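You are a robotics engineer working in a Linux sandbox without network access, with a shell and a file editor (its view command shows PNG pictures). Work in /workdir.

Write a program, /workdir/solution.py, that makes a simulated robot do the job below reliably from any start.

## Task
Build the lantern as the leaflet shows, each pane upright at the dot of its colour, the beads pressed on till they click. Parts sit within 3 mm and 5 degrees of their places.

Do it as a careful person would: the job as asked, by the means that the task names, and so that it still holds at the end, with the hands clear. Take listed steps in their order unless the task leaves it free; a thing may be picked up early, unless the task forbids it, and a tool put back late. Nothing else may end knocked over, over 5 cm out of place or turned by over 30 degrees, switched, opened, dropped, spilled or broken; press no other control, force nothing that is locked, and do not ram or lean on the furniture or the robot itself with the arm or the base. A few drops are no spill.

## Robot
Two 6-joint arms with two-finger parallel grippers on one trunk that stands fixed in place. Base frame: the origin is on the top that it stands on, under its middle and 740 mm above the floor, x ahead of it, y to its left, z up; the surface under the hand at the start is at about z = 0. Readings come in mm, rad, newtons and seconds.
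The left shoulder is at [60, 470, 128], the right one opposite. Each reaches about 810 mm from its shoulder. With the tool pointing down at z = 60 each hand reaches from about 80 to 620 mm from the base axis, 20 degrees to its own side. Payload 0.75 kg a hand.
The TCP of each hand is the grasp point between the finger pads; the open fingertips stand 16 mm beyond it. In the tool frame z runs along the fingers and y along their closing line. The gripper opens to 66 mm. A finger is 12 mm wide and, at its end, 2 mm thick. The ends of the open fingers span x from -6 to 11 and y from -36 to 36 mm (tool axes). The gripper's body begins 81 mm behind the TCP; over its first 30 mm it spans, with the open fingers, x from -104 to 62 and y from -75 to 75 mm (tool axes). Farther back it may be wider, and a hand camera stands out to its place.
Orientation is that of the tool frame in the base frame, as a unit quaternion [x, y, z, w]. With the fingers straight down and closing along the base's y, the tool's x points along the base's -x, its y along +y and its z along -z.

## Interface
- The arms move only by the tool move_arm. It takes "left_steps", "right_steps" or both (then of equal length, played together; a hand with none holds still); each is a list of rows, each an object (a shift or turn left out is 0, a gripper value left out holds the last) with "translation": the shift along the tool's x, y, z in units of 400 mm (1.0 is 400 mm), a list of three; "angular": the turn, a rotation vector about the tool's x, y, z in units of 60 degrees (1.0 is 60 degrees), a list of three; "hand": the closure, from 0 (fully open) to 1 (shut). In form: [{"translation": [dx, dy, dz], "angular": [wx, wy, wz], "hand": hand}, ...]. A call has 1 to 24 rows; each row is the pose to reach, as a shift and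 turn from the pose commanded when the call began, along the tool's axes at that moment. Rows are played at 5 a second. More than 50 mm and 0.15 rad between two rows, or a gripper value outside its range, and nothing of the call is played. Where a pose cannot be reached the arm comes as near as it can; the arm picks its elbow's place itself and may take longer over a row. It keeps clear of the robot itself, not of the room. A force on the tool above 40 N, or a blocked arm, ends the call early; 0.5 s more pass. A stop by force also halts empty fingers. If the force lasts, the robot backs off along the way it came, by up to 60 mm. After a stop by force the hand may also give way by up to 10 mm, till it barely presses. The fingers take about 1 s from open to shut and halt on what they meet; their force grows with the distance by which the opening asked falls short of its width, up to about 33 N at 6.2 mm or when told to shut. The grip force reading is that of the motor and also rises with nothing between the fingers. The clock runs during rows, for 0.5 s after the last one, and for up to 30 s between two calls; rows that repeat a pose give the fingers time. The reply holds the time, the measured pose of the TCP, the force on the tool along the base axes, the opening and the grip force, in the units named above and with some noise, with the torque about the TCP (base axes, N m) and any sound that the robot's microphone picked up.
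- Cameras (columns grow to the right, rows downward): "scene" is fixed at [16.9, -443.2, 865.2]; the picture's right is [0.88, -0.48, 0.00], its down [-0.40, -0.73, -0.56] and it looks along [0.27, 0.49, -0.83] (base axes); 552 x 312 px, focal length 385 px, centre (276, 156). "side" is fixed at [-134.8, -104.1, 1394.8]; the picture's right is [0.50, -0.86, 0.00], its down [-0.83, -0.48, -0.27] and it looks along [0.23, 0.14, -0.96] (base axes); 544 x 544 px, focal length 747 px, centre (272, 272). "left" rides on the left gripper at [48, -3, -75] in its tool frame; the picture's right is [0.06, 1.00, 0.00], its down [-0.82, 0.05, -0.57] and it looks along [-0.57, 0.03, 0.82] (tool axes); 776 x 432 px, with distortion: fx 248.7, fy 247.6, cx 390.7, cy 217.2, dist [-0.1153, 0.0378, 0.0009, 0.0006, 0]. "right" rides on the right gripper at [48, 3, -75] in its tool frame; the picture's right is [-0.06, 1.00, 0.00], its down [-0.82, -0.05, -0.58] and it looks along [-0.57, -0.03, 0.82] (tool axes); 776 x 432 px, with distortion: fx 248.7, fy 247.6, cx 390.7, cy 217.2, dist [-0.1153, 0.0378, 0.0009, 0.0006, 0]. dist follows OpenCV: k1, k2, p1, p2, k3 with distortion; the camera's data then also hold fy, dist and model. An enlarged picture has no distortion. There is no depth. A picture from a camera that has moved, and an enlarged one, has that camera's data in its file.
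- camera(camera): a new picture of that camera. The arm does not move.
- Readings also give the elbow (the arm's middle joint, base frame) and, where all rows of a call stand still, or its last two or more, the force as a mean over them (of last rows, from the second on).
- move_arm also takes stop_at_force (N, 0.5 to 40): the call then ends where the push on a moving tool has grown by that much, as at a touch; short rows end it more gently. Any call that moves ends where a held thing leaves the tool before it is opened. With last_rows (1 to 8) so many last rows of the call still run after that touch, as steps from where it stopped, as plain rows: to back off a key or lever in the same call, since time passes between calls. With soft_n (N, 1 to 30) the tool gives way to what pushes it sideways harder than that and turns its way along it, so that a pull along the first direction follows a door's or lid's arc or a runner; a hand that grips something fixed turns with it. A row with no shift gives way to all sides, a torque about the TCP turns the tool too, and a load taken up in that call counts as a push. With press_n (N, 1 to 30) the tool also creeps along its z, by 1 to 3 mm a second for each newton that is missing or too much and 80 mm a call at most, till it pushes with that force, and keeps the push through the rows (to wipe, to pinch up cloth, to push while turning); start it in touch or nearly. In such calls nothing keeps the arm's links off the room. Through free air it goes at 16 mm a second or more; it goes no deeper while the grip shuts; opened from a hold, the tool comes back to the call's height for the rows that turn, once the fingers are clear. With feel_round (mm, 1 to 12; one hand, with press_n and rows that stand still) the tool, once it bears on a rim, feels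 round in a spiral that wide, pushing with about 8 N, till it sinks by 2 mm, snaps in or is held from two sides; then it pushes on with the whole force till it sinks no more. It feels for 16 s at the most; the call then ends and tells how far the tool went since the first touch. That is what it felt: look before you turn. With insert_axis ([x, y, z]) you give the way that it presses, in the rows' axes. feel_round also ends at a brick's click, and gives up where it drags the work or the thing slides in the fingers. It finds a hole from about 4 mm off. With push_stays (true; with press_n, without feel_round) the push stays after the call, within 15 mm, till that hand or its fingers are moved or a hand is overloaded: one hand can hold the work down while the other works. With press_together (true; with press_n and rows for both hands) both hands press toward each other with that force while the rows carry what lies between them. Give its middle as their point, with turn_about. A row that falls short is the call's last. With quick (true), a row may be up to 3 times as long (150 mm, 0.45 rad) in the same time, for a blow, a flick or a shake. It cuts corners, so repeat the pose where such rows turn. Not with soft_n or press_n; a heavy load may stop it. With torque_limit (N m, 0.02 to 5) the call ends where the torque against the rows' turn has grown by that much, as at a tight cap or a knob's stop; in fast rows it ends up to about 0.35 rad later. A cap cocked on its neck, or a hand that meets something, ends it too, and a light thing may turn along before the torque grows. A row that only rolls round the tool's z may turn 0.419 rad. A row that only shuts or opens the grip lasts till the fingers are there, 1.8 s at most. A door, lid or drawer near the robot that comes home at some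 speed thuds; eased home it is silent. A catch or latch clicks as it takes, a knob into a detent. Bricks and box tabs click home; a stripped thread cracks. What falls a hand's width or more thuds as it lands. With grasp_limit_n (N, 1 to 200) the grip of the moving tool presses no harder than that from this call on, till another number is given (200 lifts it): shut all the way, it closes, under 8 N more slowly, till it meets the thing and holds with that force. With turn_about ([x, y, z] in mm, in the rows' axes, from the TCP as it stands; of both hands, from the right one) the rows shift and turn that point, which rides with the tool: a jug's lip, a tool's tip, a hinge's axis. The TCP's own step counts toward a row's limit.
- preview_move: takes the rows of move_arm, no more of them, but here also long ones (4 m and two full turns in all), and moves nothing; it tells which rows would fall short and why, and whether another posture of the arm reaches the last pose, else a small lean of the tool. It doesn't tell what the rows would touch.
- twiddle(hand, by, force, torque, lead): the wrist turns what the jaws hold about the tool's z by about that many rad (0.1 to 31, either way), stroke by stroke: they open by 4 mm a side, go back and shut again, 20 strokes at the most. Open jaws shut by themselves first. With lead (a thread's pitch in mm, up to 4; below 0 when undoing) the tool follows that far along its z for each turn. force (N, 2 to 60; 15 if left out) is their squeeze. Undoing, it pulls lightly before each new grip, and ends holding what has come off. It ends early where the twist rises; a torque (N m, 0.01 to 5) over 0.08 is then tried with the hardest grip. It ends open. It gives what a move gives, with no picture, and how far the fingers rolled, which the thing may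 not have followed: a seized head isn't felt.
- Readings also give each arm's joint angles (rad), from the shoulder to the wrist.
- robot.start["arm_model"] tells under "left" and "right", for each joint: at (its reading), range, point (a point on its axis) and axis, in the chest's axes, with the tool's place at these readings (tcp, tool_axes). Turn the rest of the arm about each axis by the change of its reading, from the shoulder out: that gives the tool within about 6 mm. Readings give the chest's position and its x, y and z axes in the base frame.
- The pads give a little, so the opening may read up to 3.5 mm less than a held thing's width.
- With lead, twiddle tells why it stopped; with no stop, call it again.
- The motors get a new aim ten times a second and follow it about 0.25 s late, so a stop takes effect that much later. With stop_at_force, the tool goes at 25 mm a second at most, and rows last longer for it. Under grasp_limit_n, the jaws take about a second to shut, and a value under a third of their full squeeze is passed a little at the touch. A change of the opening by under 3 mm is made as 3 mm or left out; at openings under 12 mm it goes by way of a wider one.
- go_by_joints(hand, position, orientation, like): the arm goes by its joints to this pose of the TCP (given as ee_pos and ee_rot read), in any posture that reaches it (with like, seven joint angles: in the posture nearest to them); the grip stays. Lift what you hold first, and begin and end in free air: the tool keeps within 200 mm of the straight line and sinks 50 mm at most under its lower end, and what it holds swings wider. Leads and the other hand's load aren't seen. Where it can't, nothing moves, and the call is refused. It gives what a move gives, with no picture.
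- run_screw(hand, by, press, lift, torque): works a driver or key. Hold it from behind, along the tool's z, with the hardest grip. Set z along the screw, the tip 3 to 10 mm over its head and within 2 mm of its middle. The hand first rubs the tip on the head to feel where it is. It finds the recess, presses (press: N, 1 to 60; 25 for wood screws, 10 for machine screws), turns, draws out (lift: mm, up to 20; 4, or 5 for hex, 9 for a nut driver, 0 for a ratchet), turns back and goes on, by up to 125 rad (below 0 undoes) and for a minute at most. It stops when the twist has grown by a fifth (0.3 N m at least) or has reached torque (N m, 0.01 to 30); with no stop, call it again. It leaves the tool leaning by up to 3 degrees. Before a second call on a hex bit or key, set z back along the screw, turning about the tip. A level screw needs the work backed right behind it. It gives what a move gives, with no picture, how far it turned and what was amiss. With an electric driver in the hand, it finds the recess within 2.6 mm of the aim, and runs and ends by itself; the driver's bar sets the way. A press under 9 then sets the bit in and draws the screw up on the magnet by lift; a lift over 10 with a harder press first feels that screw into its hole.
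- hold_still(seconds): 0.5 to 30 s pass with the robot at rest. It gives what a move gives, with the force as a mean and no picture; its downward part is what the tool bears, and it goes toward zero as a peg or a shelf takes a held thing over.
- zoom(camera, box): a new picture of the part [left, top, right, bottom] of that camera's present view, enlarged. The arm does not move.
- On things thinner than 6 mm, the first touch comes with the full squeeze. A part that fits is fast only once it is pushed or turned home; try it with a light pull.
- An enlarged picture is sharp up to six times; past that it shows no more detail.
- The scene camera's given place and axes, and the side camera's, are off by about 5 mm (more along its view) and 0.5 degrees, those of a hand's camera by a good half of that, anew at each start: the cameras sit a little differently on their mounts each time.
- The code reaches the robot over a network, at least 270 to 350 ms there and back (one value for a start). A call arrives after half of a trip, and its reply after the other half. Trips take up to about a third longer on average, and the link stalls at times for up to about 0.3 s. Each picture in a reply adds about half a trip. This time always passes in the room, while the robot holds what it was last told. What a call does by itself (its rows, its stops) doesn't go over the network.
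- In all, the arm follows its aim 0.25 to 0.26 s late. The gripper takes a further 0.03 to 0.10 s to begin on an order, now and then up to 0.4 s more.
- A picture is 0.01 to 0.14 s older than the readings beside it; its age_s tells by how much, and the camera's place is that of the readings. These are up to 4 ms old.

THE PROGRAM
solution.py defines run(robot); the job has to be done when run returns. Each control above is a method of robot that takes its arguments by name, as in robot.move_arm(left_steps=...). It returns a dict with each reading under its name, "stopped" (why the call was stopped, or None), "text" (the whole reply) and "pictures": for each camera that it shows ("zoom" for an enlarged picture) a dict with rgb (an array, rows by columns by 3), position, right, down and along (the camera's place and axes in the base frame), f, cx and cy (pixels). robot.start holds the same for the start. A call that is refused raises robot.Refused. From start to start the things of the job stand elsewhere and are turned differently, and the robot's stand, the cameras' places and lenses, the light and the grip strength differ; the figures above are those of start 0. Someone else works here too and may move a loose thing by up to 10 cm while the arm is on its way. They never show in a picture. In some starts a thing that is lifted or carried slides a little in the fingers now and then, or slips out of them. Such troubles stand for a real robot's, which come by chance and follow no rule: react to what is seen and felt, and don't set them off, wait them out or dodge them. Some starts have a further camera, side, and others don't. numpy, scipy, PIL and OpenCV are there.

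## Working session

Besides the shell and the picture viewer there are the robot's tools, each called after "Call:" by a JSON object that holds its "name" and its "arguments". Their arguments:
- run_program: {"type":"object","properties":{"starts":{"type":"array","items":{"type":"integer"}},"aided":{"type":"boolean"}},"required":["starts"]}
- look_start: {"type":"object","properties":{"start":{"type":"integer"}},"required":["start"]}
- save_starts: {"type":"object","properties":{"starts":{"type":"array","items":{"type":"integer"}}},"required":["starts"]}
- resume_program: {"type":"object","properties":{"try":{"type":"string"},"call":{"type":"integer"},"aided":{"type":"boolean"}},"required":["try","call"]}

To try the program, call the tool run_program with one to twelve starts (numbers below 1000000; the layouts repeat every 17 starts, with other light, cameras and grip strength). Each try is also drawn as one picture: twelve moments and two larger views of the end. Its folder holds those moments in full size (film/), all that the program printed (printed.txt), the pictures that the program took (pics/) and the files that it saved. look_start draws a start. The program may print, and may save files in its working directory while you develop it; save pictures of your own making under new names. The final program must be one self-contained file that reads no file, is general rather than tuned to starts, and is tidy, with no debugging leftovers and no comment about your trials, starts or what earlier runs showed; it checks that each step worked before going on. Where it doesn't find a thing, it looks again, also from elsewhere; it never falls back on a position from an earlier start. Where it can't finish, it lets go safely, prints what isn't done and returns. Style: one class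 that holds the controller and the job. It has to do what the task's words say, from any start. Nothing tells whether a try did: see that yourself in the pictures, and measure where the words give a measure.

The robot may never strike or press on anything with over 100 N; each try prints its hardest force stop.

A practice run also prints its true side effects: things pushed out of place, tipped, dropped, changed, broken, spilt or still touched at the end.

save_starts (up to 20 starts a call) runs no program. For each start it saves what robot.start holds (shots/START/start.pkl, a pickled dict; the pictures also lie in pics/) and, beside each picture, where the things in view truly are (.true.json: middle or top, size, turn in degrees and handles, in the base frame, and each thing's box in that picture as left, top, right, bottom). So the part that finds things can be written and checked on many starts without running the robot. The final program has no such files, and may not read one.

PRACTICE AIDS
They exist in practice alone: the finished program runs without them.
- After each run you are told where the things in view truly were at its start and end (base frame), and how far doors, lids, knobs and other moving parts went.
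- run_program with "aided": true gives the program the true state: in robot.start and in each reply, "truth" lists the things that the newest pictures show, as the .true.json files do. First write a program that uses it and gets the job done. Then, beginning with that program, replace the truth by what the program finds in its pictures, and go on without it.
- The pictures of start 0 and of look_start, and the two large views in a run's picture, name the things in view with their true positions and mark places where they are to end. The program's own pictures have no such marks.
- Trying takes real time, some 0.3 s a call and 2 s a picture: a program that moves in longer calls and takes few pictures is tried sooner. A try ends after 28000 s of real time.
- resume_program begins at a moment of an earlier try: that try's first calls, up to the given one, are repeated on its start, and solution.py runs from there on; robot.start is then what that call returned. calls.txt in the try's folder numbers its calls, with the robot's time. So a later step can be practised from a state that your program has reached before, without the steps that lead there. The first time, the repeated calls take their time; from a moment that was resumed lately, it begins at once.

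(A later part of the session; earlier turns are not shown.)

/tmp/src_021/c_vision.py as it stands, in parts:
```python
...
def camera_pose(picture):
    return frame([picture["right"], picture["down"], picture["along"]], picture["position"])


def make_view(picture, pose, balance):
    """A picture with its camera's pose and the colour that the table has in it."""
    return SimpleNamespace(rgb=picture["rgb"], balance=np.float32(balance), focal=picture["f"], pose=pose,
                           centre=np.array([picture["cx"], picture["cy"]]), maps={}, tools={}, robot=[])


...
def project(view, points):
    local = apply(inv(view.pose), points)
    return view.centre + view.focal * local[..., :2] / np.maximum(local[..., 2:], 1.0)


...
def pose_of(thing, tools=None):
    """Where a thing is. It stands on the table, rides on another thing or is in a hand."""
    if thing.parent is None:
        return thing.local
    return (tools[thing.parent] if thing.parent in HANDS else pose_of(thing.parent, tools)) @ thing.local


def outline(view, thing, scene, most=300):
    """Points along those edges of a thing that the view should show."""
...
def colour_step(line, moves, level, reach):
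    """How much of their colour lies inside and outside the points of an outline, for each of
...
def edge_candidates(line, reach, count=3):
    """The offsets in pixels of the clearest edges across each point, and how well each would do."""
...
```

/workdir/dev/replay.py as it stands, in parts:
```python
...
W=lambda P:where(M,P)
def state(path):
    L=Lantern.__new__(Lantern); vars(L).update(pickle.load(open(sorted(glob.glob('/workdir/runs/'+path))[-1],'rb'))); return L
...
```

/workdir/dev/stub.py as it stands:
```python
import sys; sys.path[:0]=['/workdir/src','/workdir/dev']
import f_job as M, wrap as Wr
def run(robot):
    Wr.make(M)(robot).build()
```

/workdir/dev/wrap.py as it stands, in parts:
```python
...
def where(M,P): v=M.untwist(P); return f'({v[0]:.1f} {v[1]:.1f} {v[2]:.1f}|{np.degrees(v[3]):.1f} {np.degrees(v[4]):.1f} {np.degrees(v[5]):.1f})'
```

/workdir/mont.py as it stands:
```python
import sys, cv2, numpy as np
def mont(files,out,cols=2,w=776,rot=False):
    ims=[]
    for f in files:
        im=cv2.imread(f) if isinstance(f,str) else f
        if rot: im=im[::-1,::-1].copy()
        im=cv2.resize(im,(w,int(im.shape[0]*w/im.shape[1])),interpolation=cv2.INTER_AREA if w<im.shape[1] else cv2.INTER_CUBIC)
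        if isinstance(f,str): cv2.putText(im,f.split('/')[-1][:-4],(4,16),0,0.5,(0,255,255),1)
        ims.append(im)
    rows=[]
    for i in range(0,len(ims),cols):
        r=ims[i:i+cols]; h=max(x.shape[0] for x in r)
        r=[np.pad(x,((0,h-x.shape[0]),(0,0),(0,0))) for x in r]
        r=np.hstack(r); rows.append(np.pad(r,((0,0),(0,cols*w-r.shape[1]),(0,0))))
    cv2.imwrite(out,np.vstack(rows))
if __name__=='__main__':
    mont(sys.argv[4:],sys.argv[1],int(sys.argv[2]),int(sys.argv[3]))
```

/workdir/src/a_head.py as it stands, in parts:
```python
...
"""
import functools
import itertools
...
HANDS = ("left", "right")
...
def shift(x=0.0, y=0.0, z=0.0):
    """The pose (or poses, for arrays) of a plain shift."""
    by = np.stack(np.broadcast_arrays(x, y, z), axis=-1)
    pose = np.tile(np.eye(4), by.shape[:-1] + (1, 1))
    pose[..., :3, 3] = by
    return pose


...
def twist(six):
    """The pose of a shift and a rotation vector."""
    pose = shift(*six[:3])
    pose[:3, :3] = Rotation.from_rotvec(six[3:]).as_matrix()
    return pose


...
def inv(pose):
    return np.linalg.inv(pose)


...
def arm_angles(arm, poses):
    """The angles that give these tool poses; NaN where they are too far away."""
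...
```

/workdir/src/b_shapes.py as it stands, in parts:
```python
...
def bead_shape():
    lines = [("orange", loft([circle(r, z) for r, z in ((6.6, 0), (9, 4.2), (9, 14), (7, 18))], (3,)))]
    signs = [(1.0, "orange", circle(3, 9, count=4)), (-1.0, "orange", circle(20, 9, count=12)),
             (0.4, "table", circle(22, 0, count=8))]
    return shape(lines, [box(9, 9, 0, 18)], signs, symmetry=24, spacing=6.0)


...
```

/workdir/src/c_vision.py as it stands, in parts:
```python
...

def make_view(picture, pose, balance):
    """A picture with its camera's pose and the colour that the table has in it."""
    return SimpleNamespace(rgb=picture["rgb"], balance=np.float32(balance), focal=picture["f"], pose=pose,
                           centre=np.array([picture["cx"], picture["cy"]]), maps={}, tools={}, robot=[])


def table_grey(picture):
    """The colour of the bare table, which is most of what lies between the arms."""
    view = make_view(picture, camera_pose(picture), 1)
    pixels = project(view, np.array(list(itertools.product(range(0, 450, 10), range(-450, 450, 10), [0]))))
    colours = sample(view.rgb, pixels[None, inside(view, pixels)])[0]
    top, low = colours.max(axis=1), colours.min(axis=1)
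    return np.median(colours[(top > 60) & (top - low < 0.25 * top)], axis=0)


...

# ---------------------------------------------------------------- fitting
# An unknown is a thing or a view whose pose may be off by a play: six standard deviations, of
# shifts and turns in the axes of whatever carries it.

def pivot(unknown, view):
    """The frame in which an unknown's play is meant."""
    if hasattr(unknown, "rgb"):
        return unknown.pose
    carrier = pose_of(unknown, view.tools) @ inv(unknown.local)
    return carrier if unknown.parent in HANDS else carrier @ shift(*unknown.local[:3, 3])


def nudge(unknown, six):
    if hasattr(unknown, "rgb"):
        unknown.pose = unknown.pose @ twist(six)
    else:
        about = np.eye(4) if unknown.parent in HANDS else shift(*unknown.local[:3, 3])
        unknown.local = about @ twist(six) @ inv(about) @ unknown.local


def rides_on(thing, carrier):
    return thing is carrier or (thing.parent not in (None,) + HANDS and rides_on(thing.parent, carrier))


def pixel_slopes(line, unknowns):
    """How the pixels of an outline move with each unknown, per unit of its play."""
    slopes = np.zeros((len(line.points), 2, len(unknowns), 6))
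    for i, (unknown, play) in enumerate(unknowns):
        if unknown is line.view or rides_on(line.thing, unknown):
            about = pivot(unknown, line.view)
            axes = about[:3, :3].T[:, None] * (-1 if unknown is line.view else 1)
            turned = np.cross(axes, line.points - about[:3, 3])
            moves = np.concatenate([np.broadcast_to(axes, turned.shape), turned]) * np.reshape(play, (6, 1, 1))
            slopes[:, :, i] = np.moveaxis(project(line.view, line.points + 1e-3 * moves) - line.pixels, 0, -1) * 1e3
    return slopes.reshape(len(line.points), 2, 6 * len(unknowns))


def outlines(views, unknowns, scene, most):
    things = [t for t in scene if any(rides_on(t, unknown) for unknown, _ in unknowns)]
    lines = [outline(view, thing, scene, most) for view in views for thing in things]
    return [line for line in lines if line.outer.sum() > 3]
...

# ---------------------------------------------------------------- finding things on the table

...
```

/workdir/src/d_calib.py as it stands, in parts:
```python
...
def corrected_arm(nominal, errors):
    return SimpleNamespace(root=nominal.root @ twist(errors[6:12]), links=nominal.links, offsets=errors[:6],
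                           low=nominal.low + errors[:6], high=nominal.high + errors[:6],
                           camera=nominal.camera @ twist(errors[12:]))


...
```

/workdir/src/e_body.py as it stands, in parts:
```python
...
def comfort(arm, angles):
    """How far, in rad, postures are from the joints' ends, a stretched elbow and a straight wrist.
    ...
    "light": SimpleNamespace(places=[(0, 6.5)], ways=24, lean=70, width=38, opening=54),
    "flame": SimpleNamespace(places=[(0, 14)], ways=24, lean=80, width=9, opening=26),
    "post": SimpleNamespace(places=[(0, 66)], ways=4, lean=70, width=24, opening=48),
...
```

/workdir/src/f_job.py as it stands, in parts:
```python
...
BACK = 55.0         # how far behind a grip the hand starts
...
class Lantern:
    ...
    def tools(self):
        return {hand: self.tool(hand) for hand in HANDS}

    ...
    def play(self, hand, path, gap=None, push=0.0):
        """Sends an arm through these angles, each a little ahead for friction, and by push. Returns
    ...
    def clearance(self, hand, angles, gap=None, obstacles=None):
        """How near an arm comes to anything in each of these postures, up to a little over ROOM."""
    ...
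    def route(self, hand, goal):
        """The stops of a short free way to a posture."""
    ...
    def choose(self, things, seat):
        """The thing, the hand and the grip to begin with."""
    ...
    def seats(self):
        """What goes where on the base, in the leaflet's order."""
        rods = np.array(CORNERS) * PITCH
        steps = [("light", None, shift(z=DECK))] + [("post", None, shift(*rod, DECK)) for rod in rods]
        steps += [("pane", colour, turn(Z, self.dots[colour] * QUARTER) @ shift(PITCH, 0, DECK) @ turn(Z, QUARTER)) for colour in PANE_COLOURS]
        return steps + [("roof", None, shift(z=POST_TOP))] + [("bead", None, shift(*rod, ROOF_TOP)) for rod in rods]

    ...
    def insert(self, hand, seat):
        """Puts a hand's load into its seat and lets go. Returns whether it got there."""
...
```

View /workdir/m1.png

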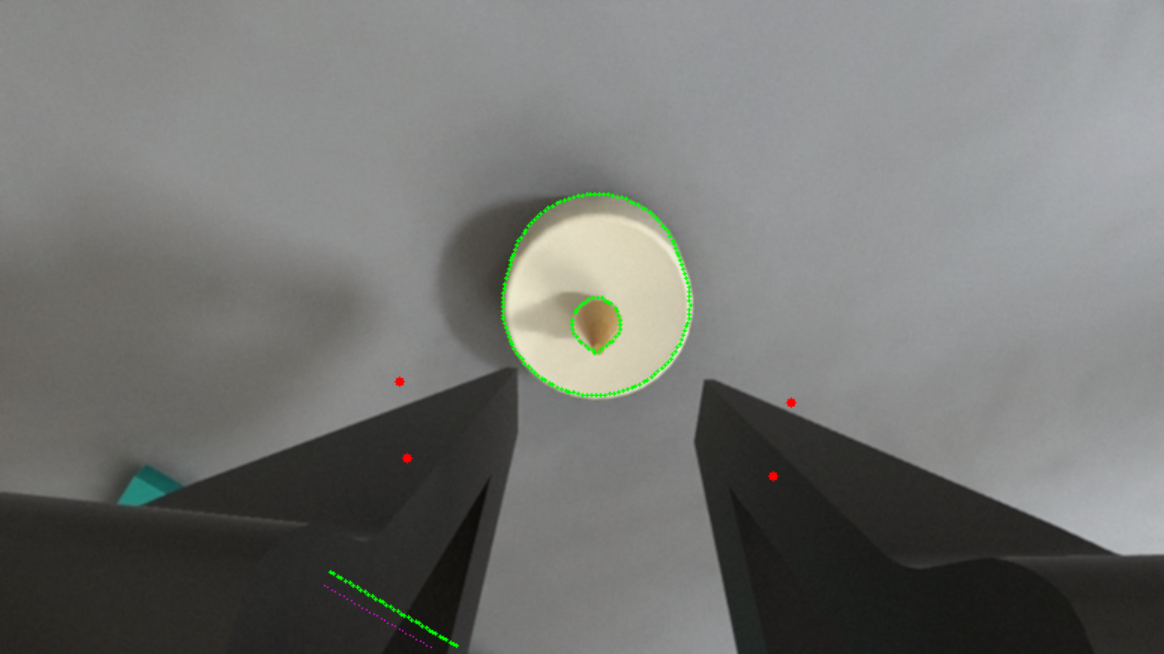

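```bash
cd /workdir; dev/lg 026_start4 . 260 | tail -4; cat > /tmp/t5.py <<'E'
import sys; sys.path.insert(0,'/workdir/dev')
from replay import *
L=state('026_start13/ck_*survey*'); kind,colour,seat=L.seats()[0]
thing,hand,grip=L.choose([t for t in L.scene if t.kind=='light'],seat); L.reply=dict(L.reply); L.reply['left_finger_gap']=26
P=pose_of(thing)@grip@shift(z=-BACK); arm=L.arms[hand]; goal=arm_angles(arm,P); print(W(P),np.degrees(goal),np.degrees(L.drives[hand].goal),comfort(arm,goal[None]))
print([(t.kind,t.local[:2,3].round()) for t in L.scene if t.parent is None])
print(L.clearance(hand,goal[None]))
for far in (10,20,40,60,130):
    a=arm_angles(arm,np.array([shift(z=far)@P,P@shift(z=-far)])); print(far,comfort(arm,a),L.clearance(hand,a))
ok=0
for i in range(6):
    try: print(len(L.route(hand,goal)),end=' ')
    except RuntimeError: print('fail',end=' ')
E
python3 /tmp/t5.py
```

```text
418 settle False left miss [2.64 -1.4 5.02] lead [-3. -31. -5. -4. -1. 2.]
420 RAISE in close_on RuntimeError('the fingers missed the light')
420 CHECKPOINT trouble real 768 cpu 153
425 RAISE in travel RuntimeError("the left arm didn't get where it was sent")
(334.4 437.4 64.6|97.5 -97.5 45.5) [  24.14   69.83 -119.28  -46.7    73.84  -38.77] [ -0.17  97.91 -75.34   1.91 114.33  -2.56] [0.11]
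[('base', array([465., -21.])), ('leaflet', array([580.,  22.])), ('block', array([ 340., -161.])), ('roof', array([415., 237.])), ('post', array([309.,  44.])), ('post', array([210., 213.])), ('post', array([506., 386.])), ('post', array([383., 572.])), ('light', array([334., 389.])), ('bead', array([210., -19.])), ('bead', array([126., -61.])), ('bead', array([322., 126.])), ('bead', array([118., -11.]))]
[7.71]
10 [0.1  0.09] [7.71 7.71]
20 [0.09 0.08] [7.71 7.71]
40 [0.07 0.07] [ 7.71 12.12]
60 [0.06 0.05] [13.88 26.98]
130 [0.06 0.06] [35. 35.]
fail 2 fail fail fail fail 
```

```bash
cd /workdir; rm -rf /tmp/src_026; cp -r src /tmp/src_026; python3 - <<'E'
p='src/c_vision.py'; s=open(p).read()
a=s.index('# ---------------------------------------------------------------- fitting'); b=s.index('# ---------------------------------------------------------------- finding things')
s=s[:a]+'''# ---------------------------------------------------------------- fitting

WRIST = 200.0       # from the TCP back to the point that the hand turns about


def loose(subject, play):
    """An unknown: a thing, a view or a hand whose pose may be off by a play. That is six standard
    deviations, of shifts and turns in the axes of whatever carries it."""
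    return SimpleNamespace(subject=subject, play=np.array(play, float), moved=np.zeros(6))


def is_view(subject):
    return hasattr(subject, "rgb")


def rides_on(thing, carrier):
    return thing is carrier or (thing.parent not in (None,) + HANDS and rides_on(thing.parent, carrier))


def pivot(subject, view):
    """The frame in which a play is meant."""
    if is_view(subject):
        return subject.pose
    if subject in HANDS:
        return view.tools[subject] @ shift(z=-WRIST)
    carrier = pose_of(subject, view.tools) @ inv(subject.local)
    return carrier if subject.parent in HANDS else carrier @ shift(*subject.local[:3, 3])


def nudge(unknown, step, views):
    """Moves an unknown by a step in units of its play."""
    subject = unknown.subject
    unknown.moved = unknown.moved + step
    for view in views if subject in HANDS else views[:1]:
        about = pivot(subject, view)
        move = about @ twist(step * unknown.play) @ inv(about)
        if is_view(subject):
            subject.pose = move @ subject.pose
        elif subject in HANDS:
            view.tools[subject] = move @ view.tools[subject]
            view.pose = move @ view.pose if view.camera == subject else view.pose
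        else:
            pose = pose_of(subject, view.tools)
            subject.local = subject.local @ inv(pose) @ move @ pose


def sense(subject, line):
    """Whether an outline moves with something (1), against it (-1) or not at all."""
    if subject in HANDS:
        return (line.thing.parent == subject) - (line.view.camera == subject)
    return -1 if subject is line.view else int(rides_on(line.thing, subject))


def pixel_slopes(line, unknowns):
    """How the pixels of an outline move with each unknown, per unit of its play."""
    slopes = np.zeros((len(line.points), 2, len(unknowns), 6))
    for i, unknown in enumerate(unknowns):
        if sense(unknown.subject, line):
            about = pivot(unknown.subject, line.view)
            axes = about[:3, :3].T[:, None] * sense(unknown.subject, line)
            turned = np.cross(axes, line.points - about[:3, 3])
            moves = np.concatenate([np.broadcast_to(axes, turned.shape), turned]) * unknown.play[:, None, None]
            slopes[:, :, i] = np.moveaxis(project(line.view, line.points + 1e-3 * moves) - line.pixels, 0, -1) * 1e3
    return slopes.reshape(len(line.points), 2, 6 * len(unknowns))


def outlines(views, carriers, scene, most):
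    """The outlines of some things and of what rides on them."""
    things = [t for t in scene if any(rides_on(t, carrier) for carrier in carriers)]
    lines = [outline(view, thing, scene, most) for view in views for thing in things]
    return [line for line in lines if line.outer.sum() > 3]


def seek(views, unknown, scene, width=1.0, things=None):
    """Moves one unknown, within its play times width, to where its outlines, or those of these
    things, best part the colours. Returns how well they then do, from 0 to 1."""
    lines = [line for line in outlines(views, things or [unknown.subject], scene, 120) if sense(unknown.subject, line)]
    if not lines:
        return 0.0
    slopes = [pixel_slopes(line, [unknown]) * width for line in lines]
    across = np.vstack([np.einsum("np,npk->nk", line.normals, s) for line, s in zip(lines, slopes)])
    spread, ways = np.linalg.eigh(across.T @ across / len(across))
    spread = np.sqrt(np.maximum(spread, 1e-9))
    rng = np.random.default_rng(0)
    tries = np.vstack([np.zeros(6), rng.normal(0, 1.3, (900, 6))])
    top = int(np.clip(np.log2(spread[-1] / 3), 1, 4))
    for level in [top] + list(range(top, 0, -1)) + [1]:
        gain = sum(np.subtract(*colour_step(line, np.moveaxis(s @ tries.T, -1, 0), level, 1.2)) @ line.outer
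                   for line, s in zip(lines, slopes)) / sum(line.outer.sum() for line in lines)
        order = np.argsort(0.003 * np.sum(tries ** 2, axis=1) - gain)
        best = tries[order[:12]]
        jitter = rng.normal(size=(300, 6)) * np.minimum(0.5, 0.6 * 2 ** level / spread) * rng.uniform(0.2, 1, (300, 1))
        tries = np.vstack([best, best[np.arange(300) % 12] + jitter @ ways.T])
    nudge(unknown, best[0] * width, views)
    return float(gain[order[0]])


def refine(views, unknowns, scene, things=None, firm=1.0, reaches=(6, 3, 2)):
    """Fits the unknowns to the edges in the views, holding them by firm times their play to where
    they began. Returns, for each thing, the share of its outline that was found and the number of
    points looked at."""
    shares = collections.defaultdict(lambda: (0.0, 0))
    for reach in reaches:
        lines = outlines(views, things or [unknown.subject for unknown in unknowns], scene, 300)
        if not lines:
            return shares
        slopes = np.vstack([np.einsum("np,npk->nk", line.normals, pixel_slopes(line, unknowns)) for line in lines])
        offsets, merits = map(np.vstack, zip(*(edge_candidates(line, reach) for line in lines)))
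        moved = np.concatenate([unknown.moved for unknown in unknowns])
        step, rows = np.zeros_like(moved), np.arange(len(slopes))
        for scale in np.geomspace(reach, max(0.6, reach / 4), 6):
            weights = merits * np.exp(-0.5 * ((offsets - (slopes @ step)[:, None]) / scale) ** 2)
            choice = weights.argmax(axis=1)
            weighted = slopes.T * weights[rows, choice] * (firm / max(1.0, scale)) ** 2
            step = np.linalg.solve(weighted @ slopes + np.eye(len(step)), weighted @ offsets[rows, choice] - moved)
        for unknown, six in zip(unknowns, step.reshape(-1, 6)):
            nudge(unknown, six, views)
    found = (merits * (np.abs(offsets - (slopes @ step)[:, None]) < 1.2)).max(axis=1) > 0.35
    owners = np.concatenate([np.where(line.outer, id(line.thing), 0) for line in lines])
    shares.update({owner: (found[owners == owner].mean(), np.sum(owners == owner)) for owner in set(owners)})
    return shares


def fit(views, unknown, scene, widths, things=None):
    """Seeks one unknown at these widths in turn and then refines it. Returns how well it parts the
    colours, and what refine returns."""
    gains = [seek(views, unknown, scene, width, things) for width in widths]
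    return gains[-1], refine(views, [loose(unknown.subject, unknown.play * widths[-1])], scene, things)


'''+s[b:]
s=s.replace('''def make_view(picture, pose, balance):
    """A picture with its camera's pose and the colour that the table has in it."""
    return SimpleNamespace(rgb=picture["rgb"], balance=np.float32(balance), focal=picture["f"], pose=pose,
                           centre=np.array([picture["cx"], picture["cy"]]), maps={}, tools={}, robot=[])''','''def make_view(picture, balance=1, camera=None):
    """A picture with its camera's pose and the colour that the table has in it."""
    return SimpleNamespace(rgb=picture["rgb"], balance=np.float32(balance), focal=picture["f"], pose=camera_pose(picture),
                           centre=np.array([picture["cx"], picture["cy"]]), camera=camera, maps={}, tools={}, robot=[])''')
s=s.replace("make_view(picture, camera_pose(picture), 1)","make_view(picture)")
open(p,'w').write(s)
p='src/a_head.py'; s=open(p).read(); s=s.replace("import functools","import collections\nimport functools"); open(p,'w').write(s)
p='src/b_shapes.py'; s=open(p).read(); s=s.replace("((6.6, 0), (9, 4.2), (9, 14), (7, 18))","((7.5, 0), (9, 3), (9, 14), (7.1, 17.4))"); open(p,'w').write(s)
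p='src/e_body.py'; s=open(p).read(); s=s.replace('places=[(0, 14)], ways=24, lean=80','places=[(0, 18)], ways=24, lean=80'); open(p,'w').write(s)
p='src/d_calib.py'; s=open(p).read(); s=s.replace("links=nominal.links, offsets=errors[:6],","links=nominal.links, offsets=errors[:6], usual=errors[:6],"); open(p,'w').write(s)
E
grep -h close_on runs/026*/log.txt | awk '{print int($5+0.5)}' | sort -n | uniq -c | tr '\n' ';'; grep -h close_on runs/026*/log.txt | awk '$5<5{printf "%s ", $5}'; grep -n -E 'seek\(|refine\(|make_view' src/f_job.py
```

```text
     12 0;     32 2;      1 8;      1 15;      2 16;     29 17;     25 23;      6 33;      1 35;      9 36;1.9 1.9 1.9 1.9 1.8 1.8 1.8 1.9 1.8 1.9 1.9 1.9 1.9 1.9 1.9 1.9 1.9 2.0 2.0 2.0 2.0 2.0 2.0 1.8 1.8 1.8 1.8 1.8 1.9 1.9 1.9 1.9 269:        view = make_view(shot.picture, camera_pose(shot.picture), self.balance[shot.camera])
320:        seek(views, thing, play, scene)
321:        gain = seek(views, thing, play / 3, scene)
323:        share, count = refine(views, [(thing, play / 3)] + loose, scene).get(id(thing), (0, 0))
346:            seek([view], base, FLAT * play_of(10, 6), [base])
347:            gain = seek([view], base, FLAT * play_of(4, 3), [base])
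348:            share, count = refine([view], [(base, FLAT * play_of(4, 3))], [base]).get(id(base), (0, 0))
364:            seek([view], view, play, [base], base)
365:            seek([view], view, play * (1, 1, 1, 0.3, 0.3, 0.5), [base], base)
366:            if refine([view], [(view, 2 * play), (base, 0 * play)], [base]).get(id(base), (0, 0))[0] < 0.55:
400:        seek(views, thing, play, scene)
401:        gain = seek(views, thing, play / 2, scene)
402:        share, points = refine(views, [(thing, play / 2)], scene).get(id(thing), (0, 0))
425:            pane.colour, pane.likeness = colour, seek(views, pane, np.array([1.5, 1.5, 0, 0, 1.5 * DEG, 0]), [block, pane])
451:            seek(views, base, FLAT * play_of(8, 6), built)
452:            gain = seek(views, base, FLAT * play_of(3, 2), built)
453:            refine(views, [(base, FLAT * play_of(3, 2))], built)
471:        seek(views[:1], views[0], play_of(6, 0.5), self.scene, self.base)
671:            seek(views, self.base, on_table * width, self.scene)
672:            seek(views, thing, in_hand * width, self.scene)
676:        shares = refine(views, unknowns, self.scene, (8, 4, 2))
```

```bash
cd /workdir && ls && ls src dev && wc -l src/* && cat dev/stub.py
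```

```text
dev
m1.png
m2.png
m3.png
mont.py
pics
runs
shots
solution.py
src
start0
truth_all.txt
dev:
__pycache__
cal1.py
cal2.py
cal3.py
cal4.py
collect.py
data.py
fake.py
lb
lg
lib0.py
meas1.py
meas2.py
mem.sh
plan.py
plot.py
replay.py
stub.py
traces.py
vis0.py
wrap.py

src:
__pycache__
a_head.py
b_shapes.py
c_vision.py
d_calib.py
e_body.py
f_job.py
      0 src/__pycache__
    130 src/a_head.py
    186 src/b_shapes.py
    307 src/c_vision.py
     40 src/d_calib.py
    117 src/e_body.py
    891 src/f_job.py
   1671 totalwc: src/__pycache__: Is a directory
```

```bash
cd /workdir && cat src/a_*.py src/b_*.py
```

```text
"""Builds the lantern of the leaflet with two arms.

Lengths are in mm and angles in rad. Poses are 4 x 4 matrices in a frame that lies on the table
and nearly matches the robot's base frame. A thing's own frame is at the middle of its foot.
"""
import collections
import functools
import itertools
import re
from types import SimpleNamespace

import cv2
import numpy as np
from scipy.ndimage import gaussian_filter1d
from scipy.optimize import least_squares
from scipy.sparse.csgraph import dijkstra
from scipy.spatial import cKDTree
from scipy.spatial.transform import Rotation

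HANDS = ("left", "right")
OTHER = {"left": "right", "right": "left"}
X, Y, Z = 0, 1, 2
DEG = np.pi / 180
QUARTER = np.pi / 2
CORNERS = ((1, 1), (-1, 1), (-1, -1), (1, -1))


# ---------------------------------------------------------------- poses

def shift(x=0.0, y=0.0, z=0.0):
    """The pose (or poses, for arrays) of a plain shift."""
    by = np.stack(np.broadcast_arrays(x, y, z), axis=-1)
    pose = np.tile(np.eye(4), by.shape[:-1] + (1, 1))
    pose[..., :3, 3] = by
    return pose


def turn(axis, angle):
    """The pose (or poses, for an array) of a turn about X, Y or Z."""
    pose = np.tile(np.eye(4), np.shape(angle) + (1, 1))
    i, j = (axis + 1) % 3, (axis + 2) % 3
    pose[..., i, i] = pose[..., j, j] = np.cos(angle)
    pose[..., j, i] = np.sin(angle)
    pose[..., i, j] = -np.sin(angle)
    return pose


def frame(axes, origin):
    """The pose with these three axes, made square, at this origin."""
    pose = shift(*origin)
    pose[:3, :3] = Rotation.from_matrix(np.transpose(axes)).as_matrix()
    return pose


def twist(six):
    """The pose of a shift and a rotation vector."""
    pose = shift(*six[:3])
    pose[:3, :3] = Rotation.from_rotvec(six[3:]).as_matrix()
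    return pose


def untwist(pose):
    return np.r_[pose[:3, 3], Rotation.from_matrix(pose[:3, :3]).as_rotvec()]


def inv(pose):
    return np.linalg.inv(pose)


def apply(pose, points):
    """Points carried by a pose, or by each of several poses."""
    moved = np.atleast_2d(points) @ np.swapaxes(pose[..., :3, :3], -1, -2) + pose[..., None, :3, 3]
    return moved[..., 0, :] if np.ndim(points) == 1 else moved


def unit(vectors):
    return vectors / (np.linalg.norm(vectors, axis=-1, keepdims=True) + 1e-12)


def wrap(angle):
    return (angle + np.pi) % (2 * np.pi) - np.pi


# ---------------------------------------------------------------- arms
# An arm's six angles: bearing, rise of the upper arm, bend of the elbow, roll of the forearm,
# pitch of the wrist and roll of the tool. The elbow is kept up and the wrist pitched down.

def arm_frames(arm, angles):
    """The frames of the upper arm, the forearm and the tool."""
    a = np.moveaxis(np.asarray(angles, float), -1, 0)
    upper = arm.root @ turn(Z, a[0]) @ turn(Y, -a[1])
    fore = upper @ shift(arm.links[0]) @ turn(Y, -a[2])
    wrist = fore @ shift(arm.links[1]) @ turn(X, a[3]) @ turn(Y, a[4]) @ turn(X, a[5])
    return upper, fore, wrist @ shift(arm.links[2]) @ turn(Y, QUARTER)


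def tool_pose(arm, angles):
    return arm_frames(arm, angles)[2]


def arm_angles(arm, poses):
    """The angles that give these tool poses; NaN where they are too far away."""
    first, second, third = arm.links
    wrist = inv(arm.root) @ poses @ turn(Y, -QUARTER) @ shift(-third)
    x, y, z = np.moveaxis(wrist[..., :3, 3], -1, 0)
    with np.errstate(invalid="ignore"):
        bend = -np.arccos((x * x + y * y + z * z - first ** 2 - second ** 2) / (2 * first * second))
    bearing = np.arctan2(y, x)
    rise = np.arctan2(z, np.hypot(x, y)) - np.arctan2(second * np.sin(bend), first + second * np.cos(bend))
    rest = turn(Y, rise + bend) @ turn(Z, -bearing) @ wrist
    return np.stack([bearing, rise, bend, np.arctan2(rest[..., 1, 0], -rest[..., 2, 0]),
                     np.arccos(np.clip(rest[..., 0, 0], -1, 1)),
                     np.arctan2(rest[..., 0, 1], rest[..., 0, 2])], axis=-1)


def nominal_arm(start, hand):
    """Shoulder, link lengths and ranges from the robot's own model."""
    model = start["arm_model"][hand]
    chest = frame(start["chest axes"], start["chest position"])
    joints = [0, 1, 3, 4, 5, 6]
    shoulder, elbow, wrist, tcp = apply(chest, np.array([model["point"][i] for i in (1, 3, 5)] + [model["tcp"]]))
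    arm = SimpleNamespace(root=shift(*shoulder),
                          links=np.linalg.norm([elbow - shoulder, wrist - elbow, tcp - wrist], axis=1))
    angles = arm_angles(arm, chest @ frame(model["tool_axes"], model["tcp"]))
    back = inv(tool_pose(arm, angles))
    axes = np.array([untwist(tool_pose(arm, angles + 0.1 * step) @ back)[3:] for step in np.eye(6)])
    signs = np.sign(np.sum(axes * (np.array(model["axis"])[joints] @ chest[:3, :3].T), axis=1))
    spans = np.array(model["range"])[joints] - np.array(model["at"])[joints, None]
    arm.low, arm.high = np.sort(angles[:, None] + signs[:, None] * spans, axis=1).T
    return arm
from a_head import *
#<<<

# ---------------------------------------------------------------- shapes

PITCH = 42.0        # from the base's middle to a row of rods
DECK = 20.0         # top of the base plate
POST_TOP = 110.0
ROOF_TOP = 116.0
ROD_TIP = 124.0
DOT_OUT = 52.5      # from the base's middle to a dot
SLOTS = (-75.0, -25.0, 25.0, 75.0)
PANE_COLOURS = ("green", "blue", "red", "yellow")

# Hue and its play in degrees, then the ranges of saturation and of brightness (the table's is 1).
COLOURS = {
    "white": (45, 32, 0.045, 0.24, 0.95, 99.0),
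    "paper": (45, 45, 0.025, 0.15, 0.85, 99.0),
    "cream": (44, 12, 0.10, 0.29, 0.45, 99.0),
    "wood": (33, 6, 0.30, 0.68, 0.36, 99.0),
    "brown": (22, 9, 0.22, 0.66, 0.12, 1.00),
    "orange": (19, 9, 0.56, 9.0, 0.45, 99.0),
    "teal": (172, 16, 0.35, 9.0, 0.20, 99.0),
    "green": (118, 38, 0.20, 9.0, 0.20, 99.0),
    "blue": (222, 28, 0.22, 9.0, 0.20, 99.0),
    "red": (3, 17, 0.40, 9.0, 0.35, 99.0),
    "yellow": (42, 9, 0.56, 9.0, 0.40, 99.0),
    "robot": (0, 360, 1e-6, 0.32, 0.001, 0.32),
    "table": (0, 360, 1e-6, 0.14, 0.30, 2.20),
}


def circle(radius, z, at=(0, 0), count=32):
    angles = np.arange(count) * 2 * np.pi / count
    return np.c_[at[0] + radius * np.cos(angles), at[1] + radius * np.sin(angles), np.full(count, z)]


def oblong(half_x, half_y, z, at=(0, 0), corner=0.0):
    if not corner:
        return np.array([(at[0] + i * half_x, at[1] + j * half_y, z) for i, j in CORNERS], float)
    arcs = circle(corner, z, at, 12)[np.arange(4)[:, None] * 3 + np.arange(4) - 12]
    return np.vstack(arcs + oblong(half_x - corner, half_y - corner, 0)[:, None])


def box(half_x, half_y, bottom, top, at=(0, 0)):
    return np.array([(at[0] - half_x, at[1] - half_y, bottom), (at[0] + half_x, at[1] + half_y, top)], float)


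def edges(start, end, face, other_face, outward, sharp):
    """Rows of: both ends, the normals of both faces, the way out of the colour, and whether the
    edge shows even where it is no outline."""
    parts = np.broadcast_arrays(start, end, face, other_face, outward)
    return np.c_[np.concatenate(parts, axis=-1).reshape(-1, 15), np.full(parts[0].size // 3, sharp)]


def loft(rings, sharp_rings=(), sharp_sides=False, place=np.eye(4)):
    """The edges of a convex body through rings that are stacked along z."""
    rings = apply(place, np.array(rings))
    ahead = np.roll(rings, -1, axis=1)
    sides = unit(np.cross(ahead[1:] - rings[:-1], rings[1:] - ahead[:-1]))
    cap = np.broadcast_to(place[:3, 2], sides[:1].shape)
    faces = np.concatenate([-cap, sides, cap])
    behind = np.roll(sides, 1, axis=1)
    return np.vstack([edges(rings[:-1], rings[1:], sides, behind, sides + behind, sharp_sides)]
                     + [edges(rings[i], ahead[i], faces[i], faces[i + 1], faces[i] + faces[i + 1], i in sharp_rings)
                        for i in range(len(rings))])


def mark(ring, face=(0, 0, 1), filled=False):
    """A closed line on a face; filled, it is the outline of a patch of colour."""
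    ahead = np.roll(ring, -1, axis=0)
    return edges(ring, ahead, face, face, unit(np.cross(ahead - ring, face)) * filled, True)


def slab(half_x, half_y, height, bevel):
    """A plate with rounded edges."""
    angles = np.linspace(0, QUARTER, 4)
    rims = [(bevel * (1 - np.cos(a)), bevel * (1 - np.sin(a))) for a in angles[::-1]]
    rims += [(bevel * (1 - np.cos(a)), height - bevel * (1 - np.sin(a))) for a in angles]
    return loft([oblong(half_x - inset, half_y - inset, z, corner=bevel - inset + 0.1) for inset, z in rims])


def skin(boxes, spacing):
    """Points over the surfaces of boxes."""
    points = []
    for low, high in boxes:
        counts = np.ceil((high - low) / spacing).astype(int) + 1
        grid = np.array(list(itertools.product(*map(np.linspace, low, high, counts))))
        points.append(grid[np.any((grid == low) | (grid == high), axis=1)])
    return np.vstack(points)


def shape(lines, boxes, signs=(), symmetry=4, spacing=8.0):
    """lines: pairs of a colour and its edges. signs: what shows the thing from afar, as a weight,
    a colour and the points where that colour is (or, with a weight below 0, is not)."""
    return SimpleNamespace(edges=np.vstack([part for _, part in lines]),
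                           colours=np.concatenate([[colour] * len(part) for colour, part in lines]),
                           boxes=np.array(boxes), cloud=skin(boxes, spacing), signs=signs, symmetry=symmetry)


@functools.cache
def base_shape():
    lines, boxes = [("white", slab(62, 62, DECK, 3.0))], [box(62, 62, 0, DECK), box(22, 22, DECK, DECK + 4.6)]
    for at in np.array(CORNERS) * PITCH:
        lines += [("wood", loft([oblong(4, 4, DECK, at), oblong(4, 4, 112, at), oblong(2.7, 2.7, 116, at)], (0,), True)),
                  ("wood", loft([circle(r, z, at, 16) for r, z in ((2.7, 116), (3, 121), (3, 123), (2, ROD_TIP))]))]
        boxes.append(box(4, 4, DECK, ROD_TIP, at))
    dots = circle(DOT_OUT, DECK, count=4)
    lines += [("dot", mark(circle(6, DECK, at, 24), filled=True)) for at in dots]
    signs = [(1.0, "white", oblong(56, 56, DECK, corner=12)), (-1.0, "white", oblong(80, 80, 10, corner=20)),
             (1.0, "dot", dots), (-1.0, "dot", circle(32, DECK, count=8)),
             (1.0, "wood", np.vstack([oblong(PITCH, PITCH, z) for z in (45, 100)]))]
    return shape(lines, boxes, signs)


@functools.cache
def post_shape():
    lines = [loft([oblong(12, 12, 0), oblong(12, 12, 90)], (0, 1), True)]
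    for z, face in ((0, -1), (90, 1)):
        lines.append(mark(oblong(4.3, 4.3, z), (0, 0, face)))
        lines += [mark(apply(side, oblong(2.5, 2, z, (9.5, 0))), (0, 0, face))[:3] for side in turn(Z, np.arange(4) * QUARTER)]
    for side in turn(Z, np.arange(4) * QUARTER):
        lines.append(mark(apply(side, np.array([(12, 2, 0), (12, 2, 90), (12, -2, 90), (12, -2, 0)])), side[:3, 0])[::2])
    signs = [(1.0, "brown", np.vstack([circle(5, z, count=4) for z in (10, 45, 80)])),
             (-0.7, "brown", np.vstack([circle(32, z, count=8) for z in (10, 80)])), (0.3, "table", circle(36, 0, count=8))]
    return shape([("brown", np.vstack(lines))], [box(12, 12, 0, 90)], signs)


@functools.cache
def roof_shape():
    holes = [mark(oblong(4.4, 4.4, 6, at)[::-1], filled=True) for at in np.array(CORNERS) * PITCH]
    lines = [("teal", np.vstack([loft([oblong(59, 59, 0), oblong(59, 59, 6)], (0, 1), True)] + holes)),
             ("white", loft([oblong(17, 17, 30), oblong(1, 1, 42)], (0,), True))]
    signs = [(1.0, "teal", oblong(52, 52, 6, corner=10)), (-1.0, "teal", oblong(74, 74, 6, corner=20))]
    return shape(lines, [box(59, 59, 0, 6), box(17, 17, 6, 33), box(8, 8, 33, 42)], signs)


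@functools.cache
def light_shape():
    lines = [("cream", loft([circle(19, 0), circle(19, 15), circle(18, 16)])),
             ("wood", loft([circle(r, z, count=16) for r, z in ((3, 16), (4.8, 23), (0.6, 36))]))]
    signs = [(1.0, "cream", circle(12, 13, count=8)), (-1.0, "cream", circle(34, 8, count=12)),
             (0.3, "wood", circle(1, 25, count=1)), (0.5, "table", circle(36, 0, count=8))]
    return shape(lines, [box(19, 19, 0, 16), box(4.8, 4.8, 16, 36)], signs, symmetry=24)


@functools.cache
def bead_shape():
    lines = [("orange", loft([circle(r, z) for r, z in ((7.5, 0), (9, 3), (9, 14), (7.1, 17.4))], (3,)))]
    signs = [(1.0, "orange", circle(3, 9, count=4)), (-1.0, "orange", circle(20, 9, count=12)),
             (0.4, "table", circle(22, 0, count=8))]
    return shape(lines, [box(9, 9, 0, 18)], signs, symmetry=24, spacing=6.0)


@functools.cache
def pane_shape(colour):
    faces = [oblong(34.5, 44.5, z, corner=3.0) for z in (-1.5, 1.5)]
    lines = [(colour, loft(faces, (0, 1), place=shift(z=44.5) @ turn(X, QUARTER)))]
    return shape(lines, [box(34.5, 1.5, 0, 89)], symmetry=2, spacing=6.0)


@functools.cache
def block_shape():
    between = np.array([(x, y, 18) for x in (-86, -50, 0, 50, 86) for y in (-30, 0, 30)])
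    tops = np.array([(x, y, 80) for x in SLOTS for y in (-24, 24)])
    signs = [(1.0, "wood", between), (-1.0, "wood", oblong(110, 58, 10, corner=20)), (1.0, "dot", tops)]
    return shape([("wood", slab(92, 40, 22, 2.0))], [box(92, 40, 0, 22)], signs, symmetry=2)


@functools.cache
def leaflet_shape():
    """A sheet that leans back on its stand, with its frame at the middle of its lower edge."""
    lean = np.array([0, 140, 262]) / 297
    sheet = lambda across, up: np.array([(x, 0, 0) + s * lean for x in across for s in up])
    rim = sheet((210, -210), (0, 297))[[0, 1, 3, 2]]
    signs = [(1.0, "paper", sheet((-195, -100, 0, 100, 195), (12, 150, 285))),
             (-1.0, "paper", np.vstack([sheet((-235, 235), (12, 150, 285)), sheet((-150, 0, 150), (-25, 322))])),
             (0.3, "table", sheet((-180, -90, 0, 90, 180), (0,)) - (0, 30, 0))]
    steps = [box(210, 97 - 14 * i, 0, 53 * (i + 1), (0, 97 + 14 * i)) for i in range(5)]
    form = shape([("paper", mark(rim, np.cross((1, 0, 0), lean), filled=True))], steps, signs, symmetry=1, spacing=500)
    form.cloud = np.vstack([sheet(np.linspace(-210, 210, 22), np.linspace(0, 297, 16)), skin(steps[-1:], 40)])
    return form


SHAPES = {"base": base_shape, "post": post_shape, "roof": roof_shape, "light": light_shape, "bead": bead_shape,
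          "block": block_shape, "leaflet": leaflet_shape}
```

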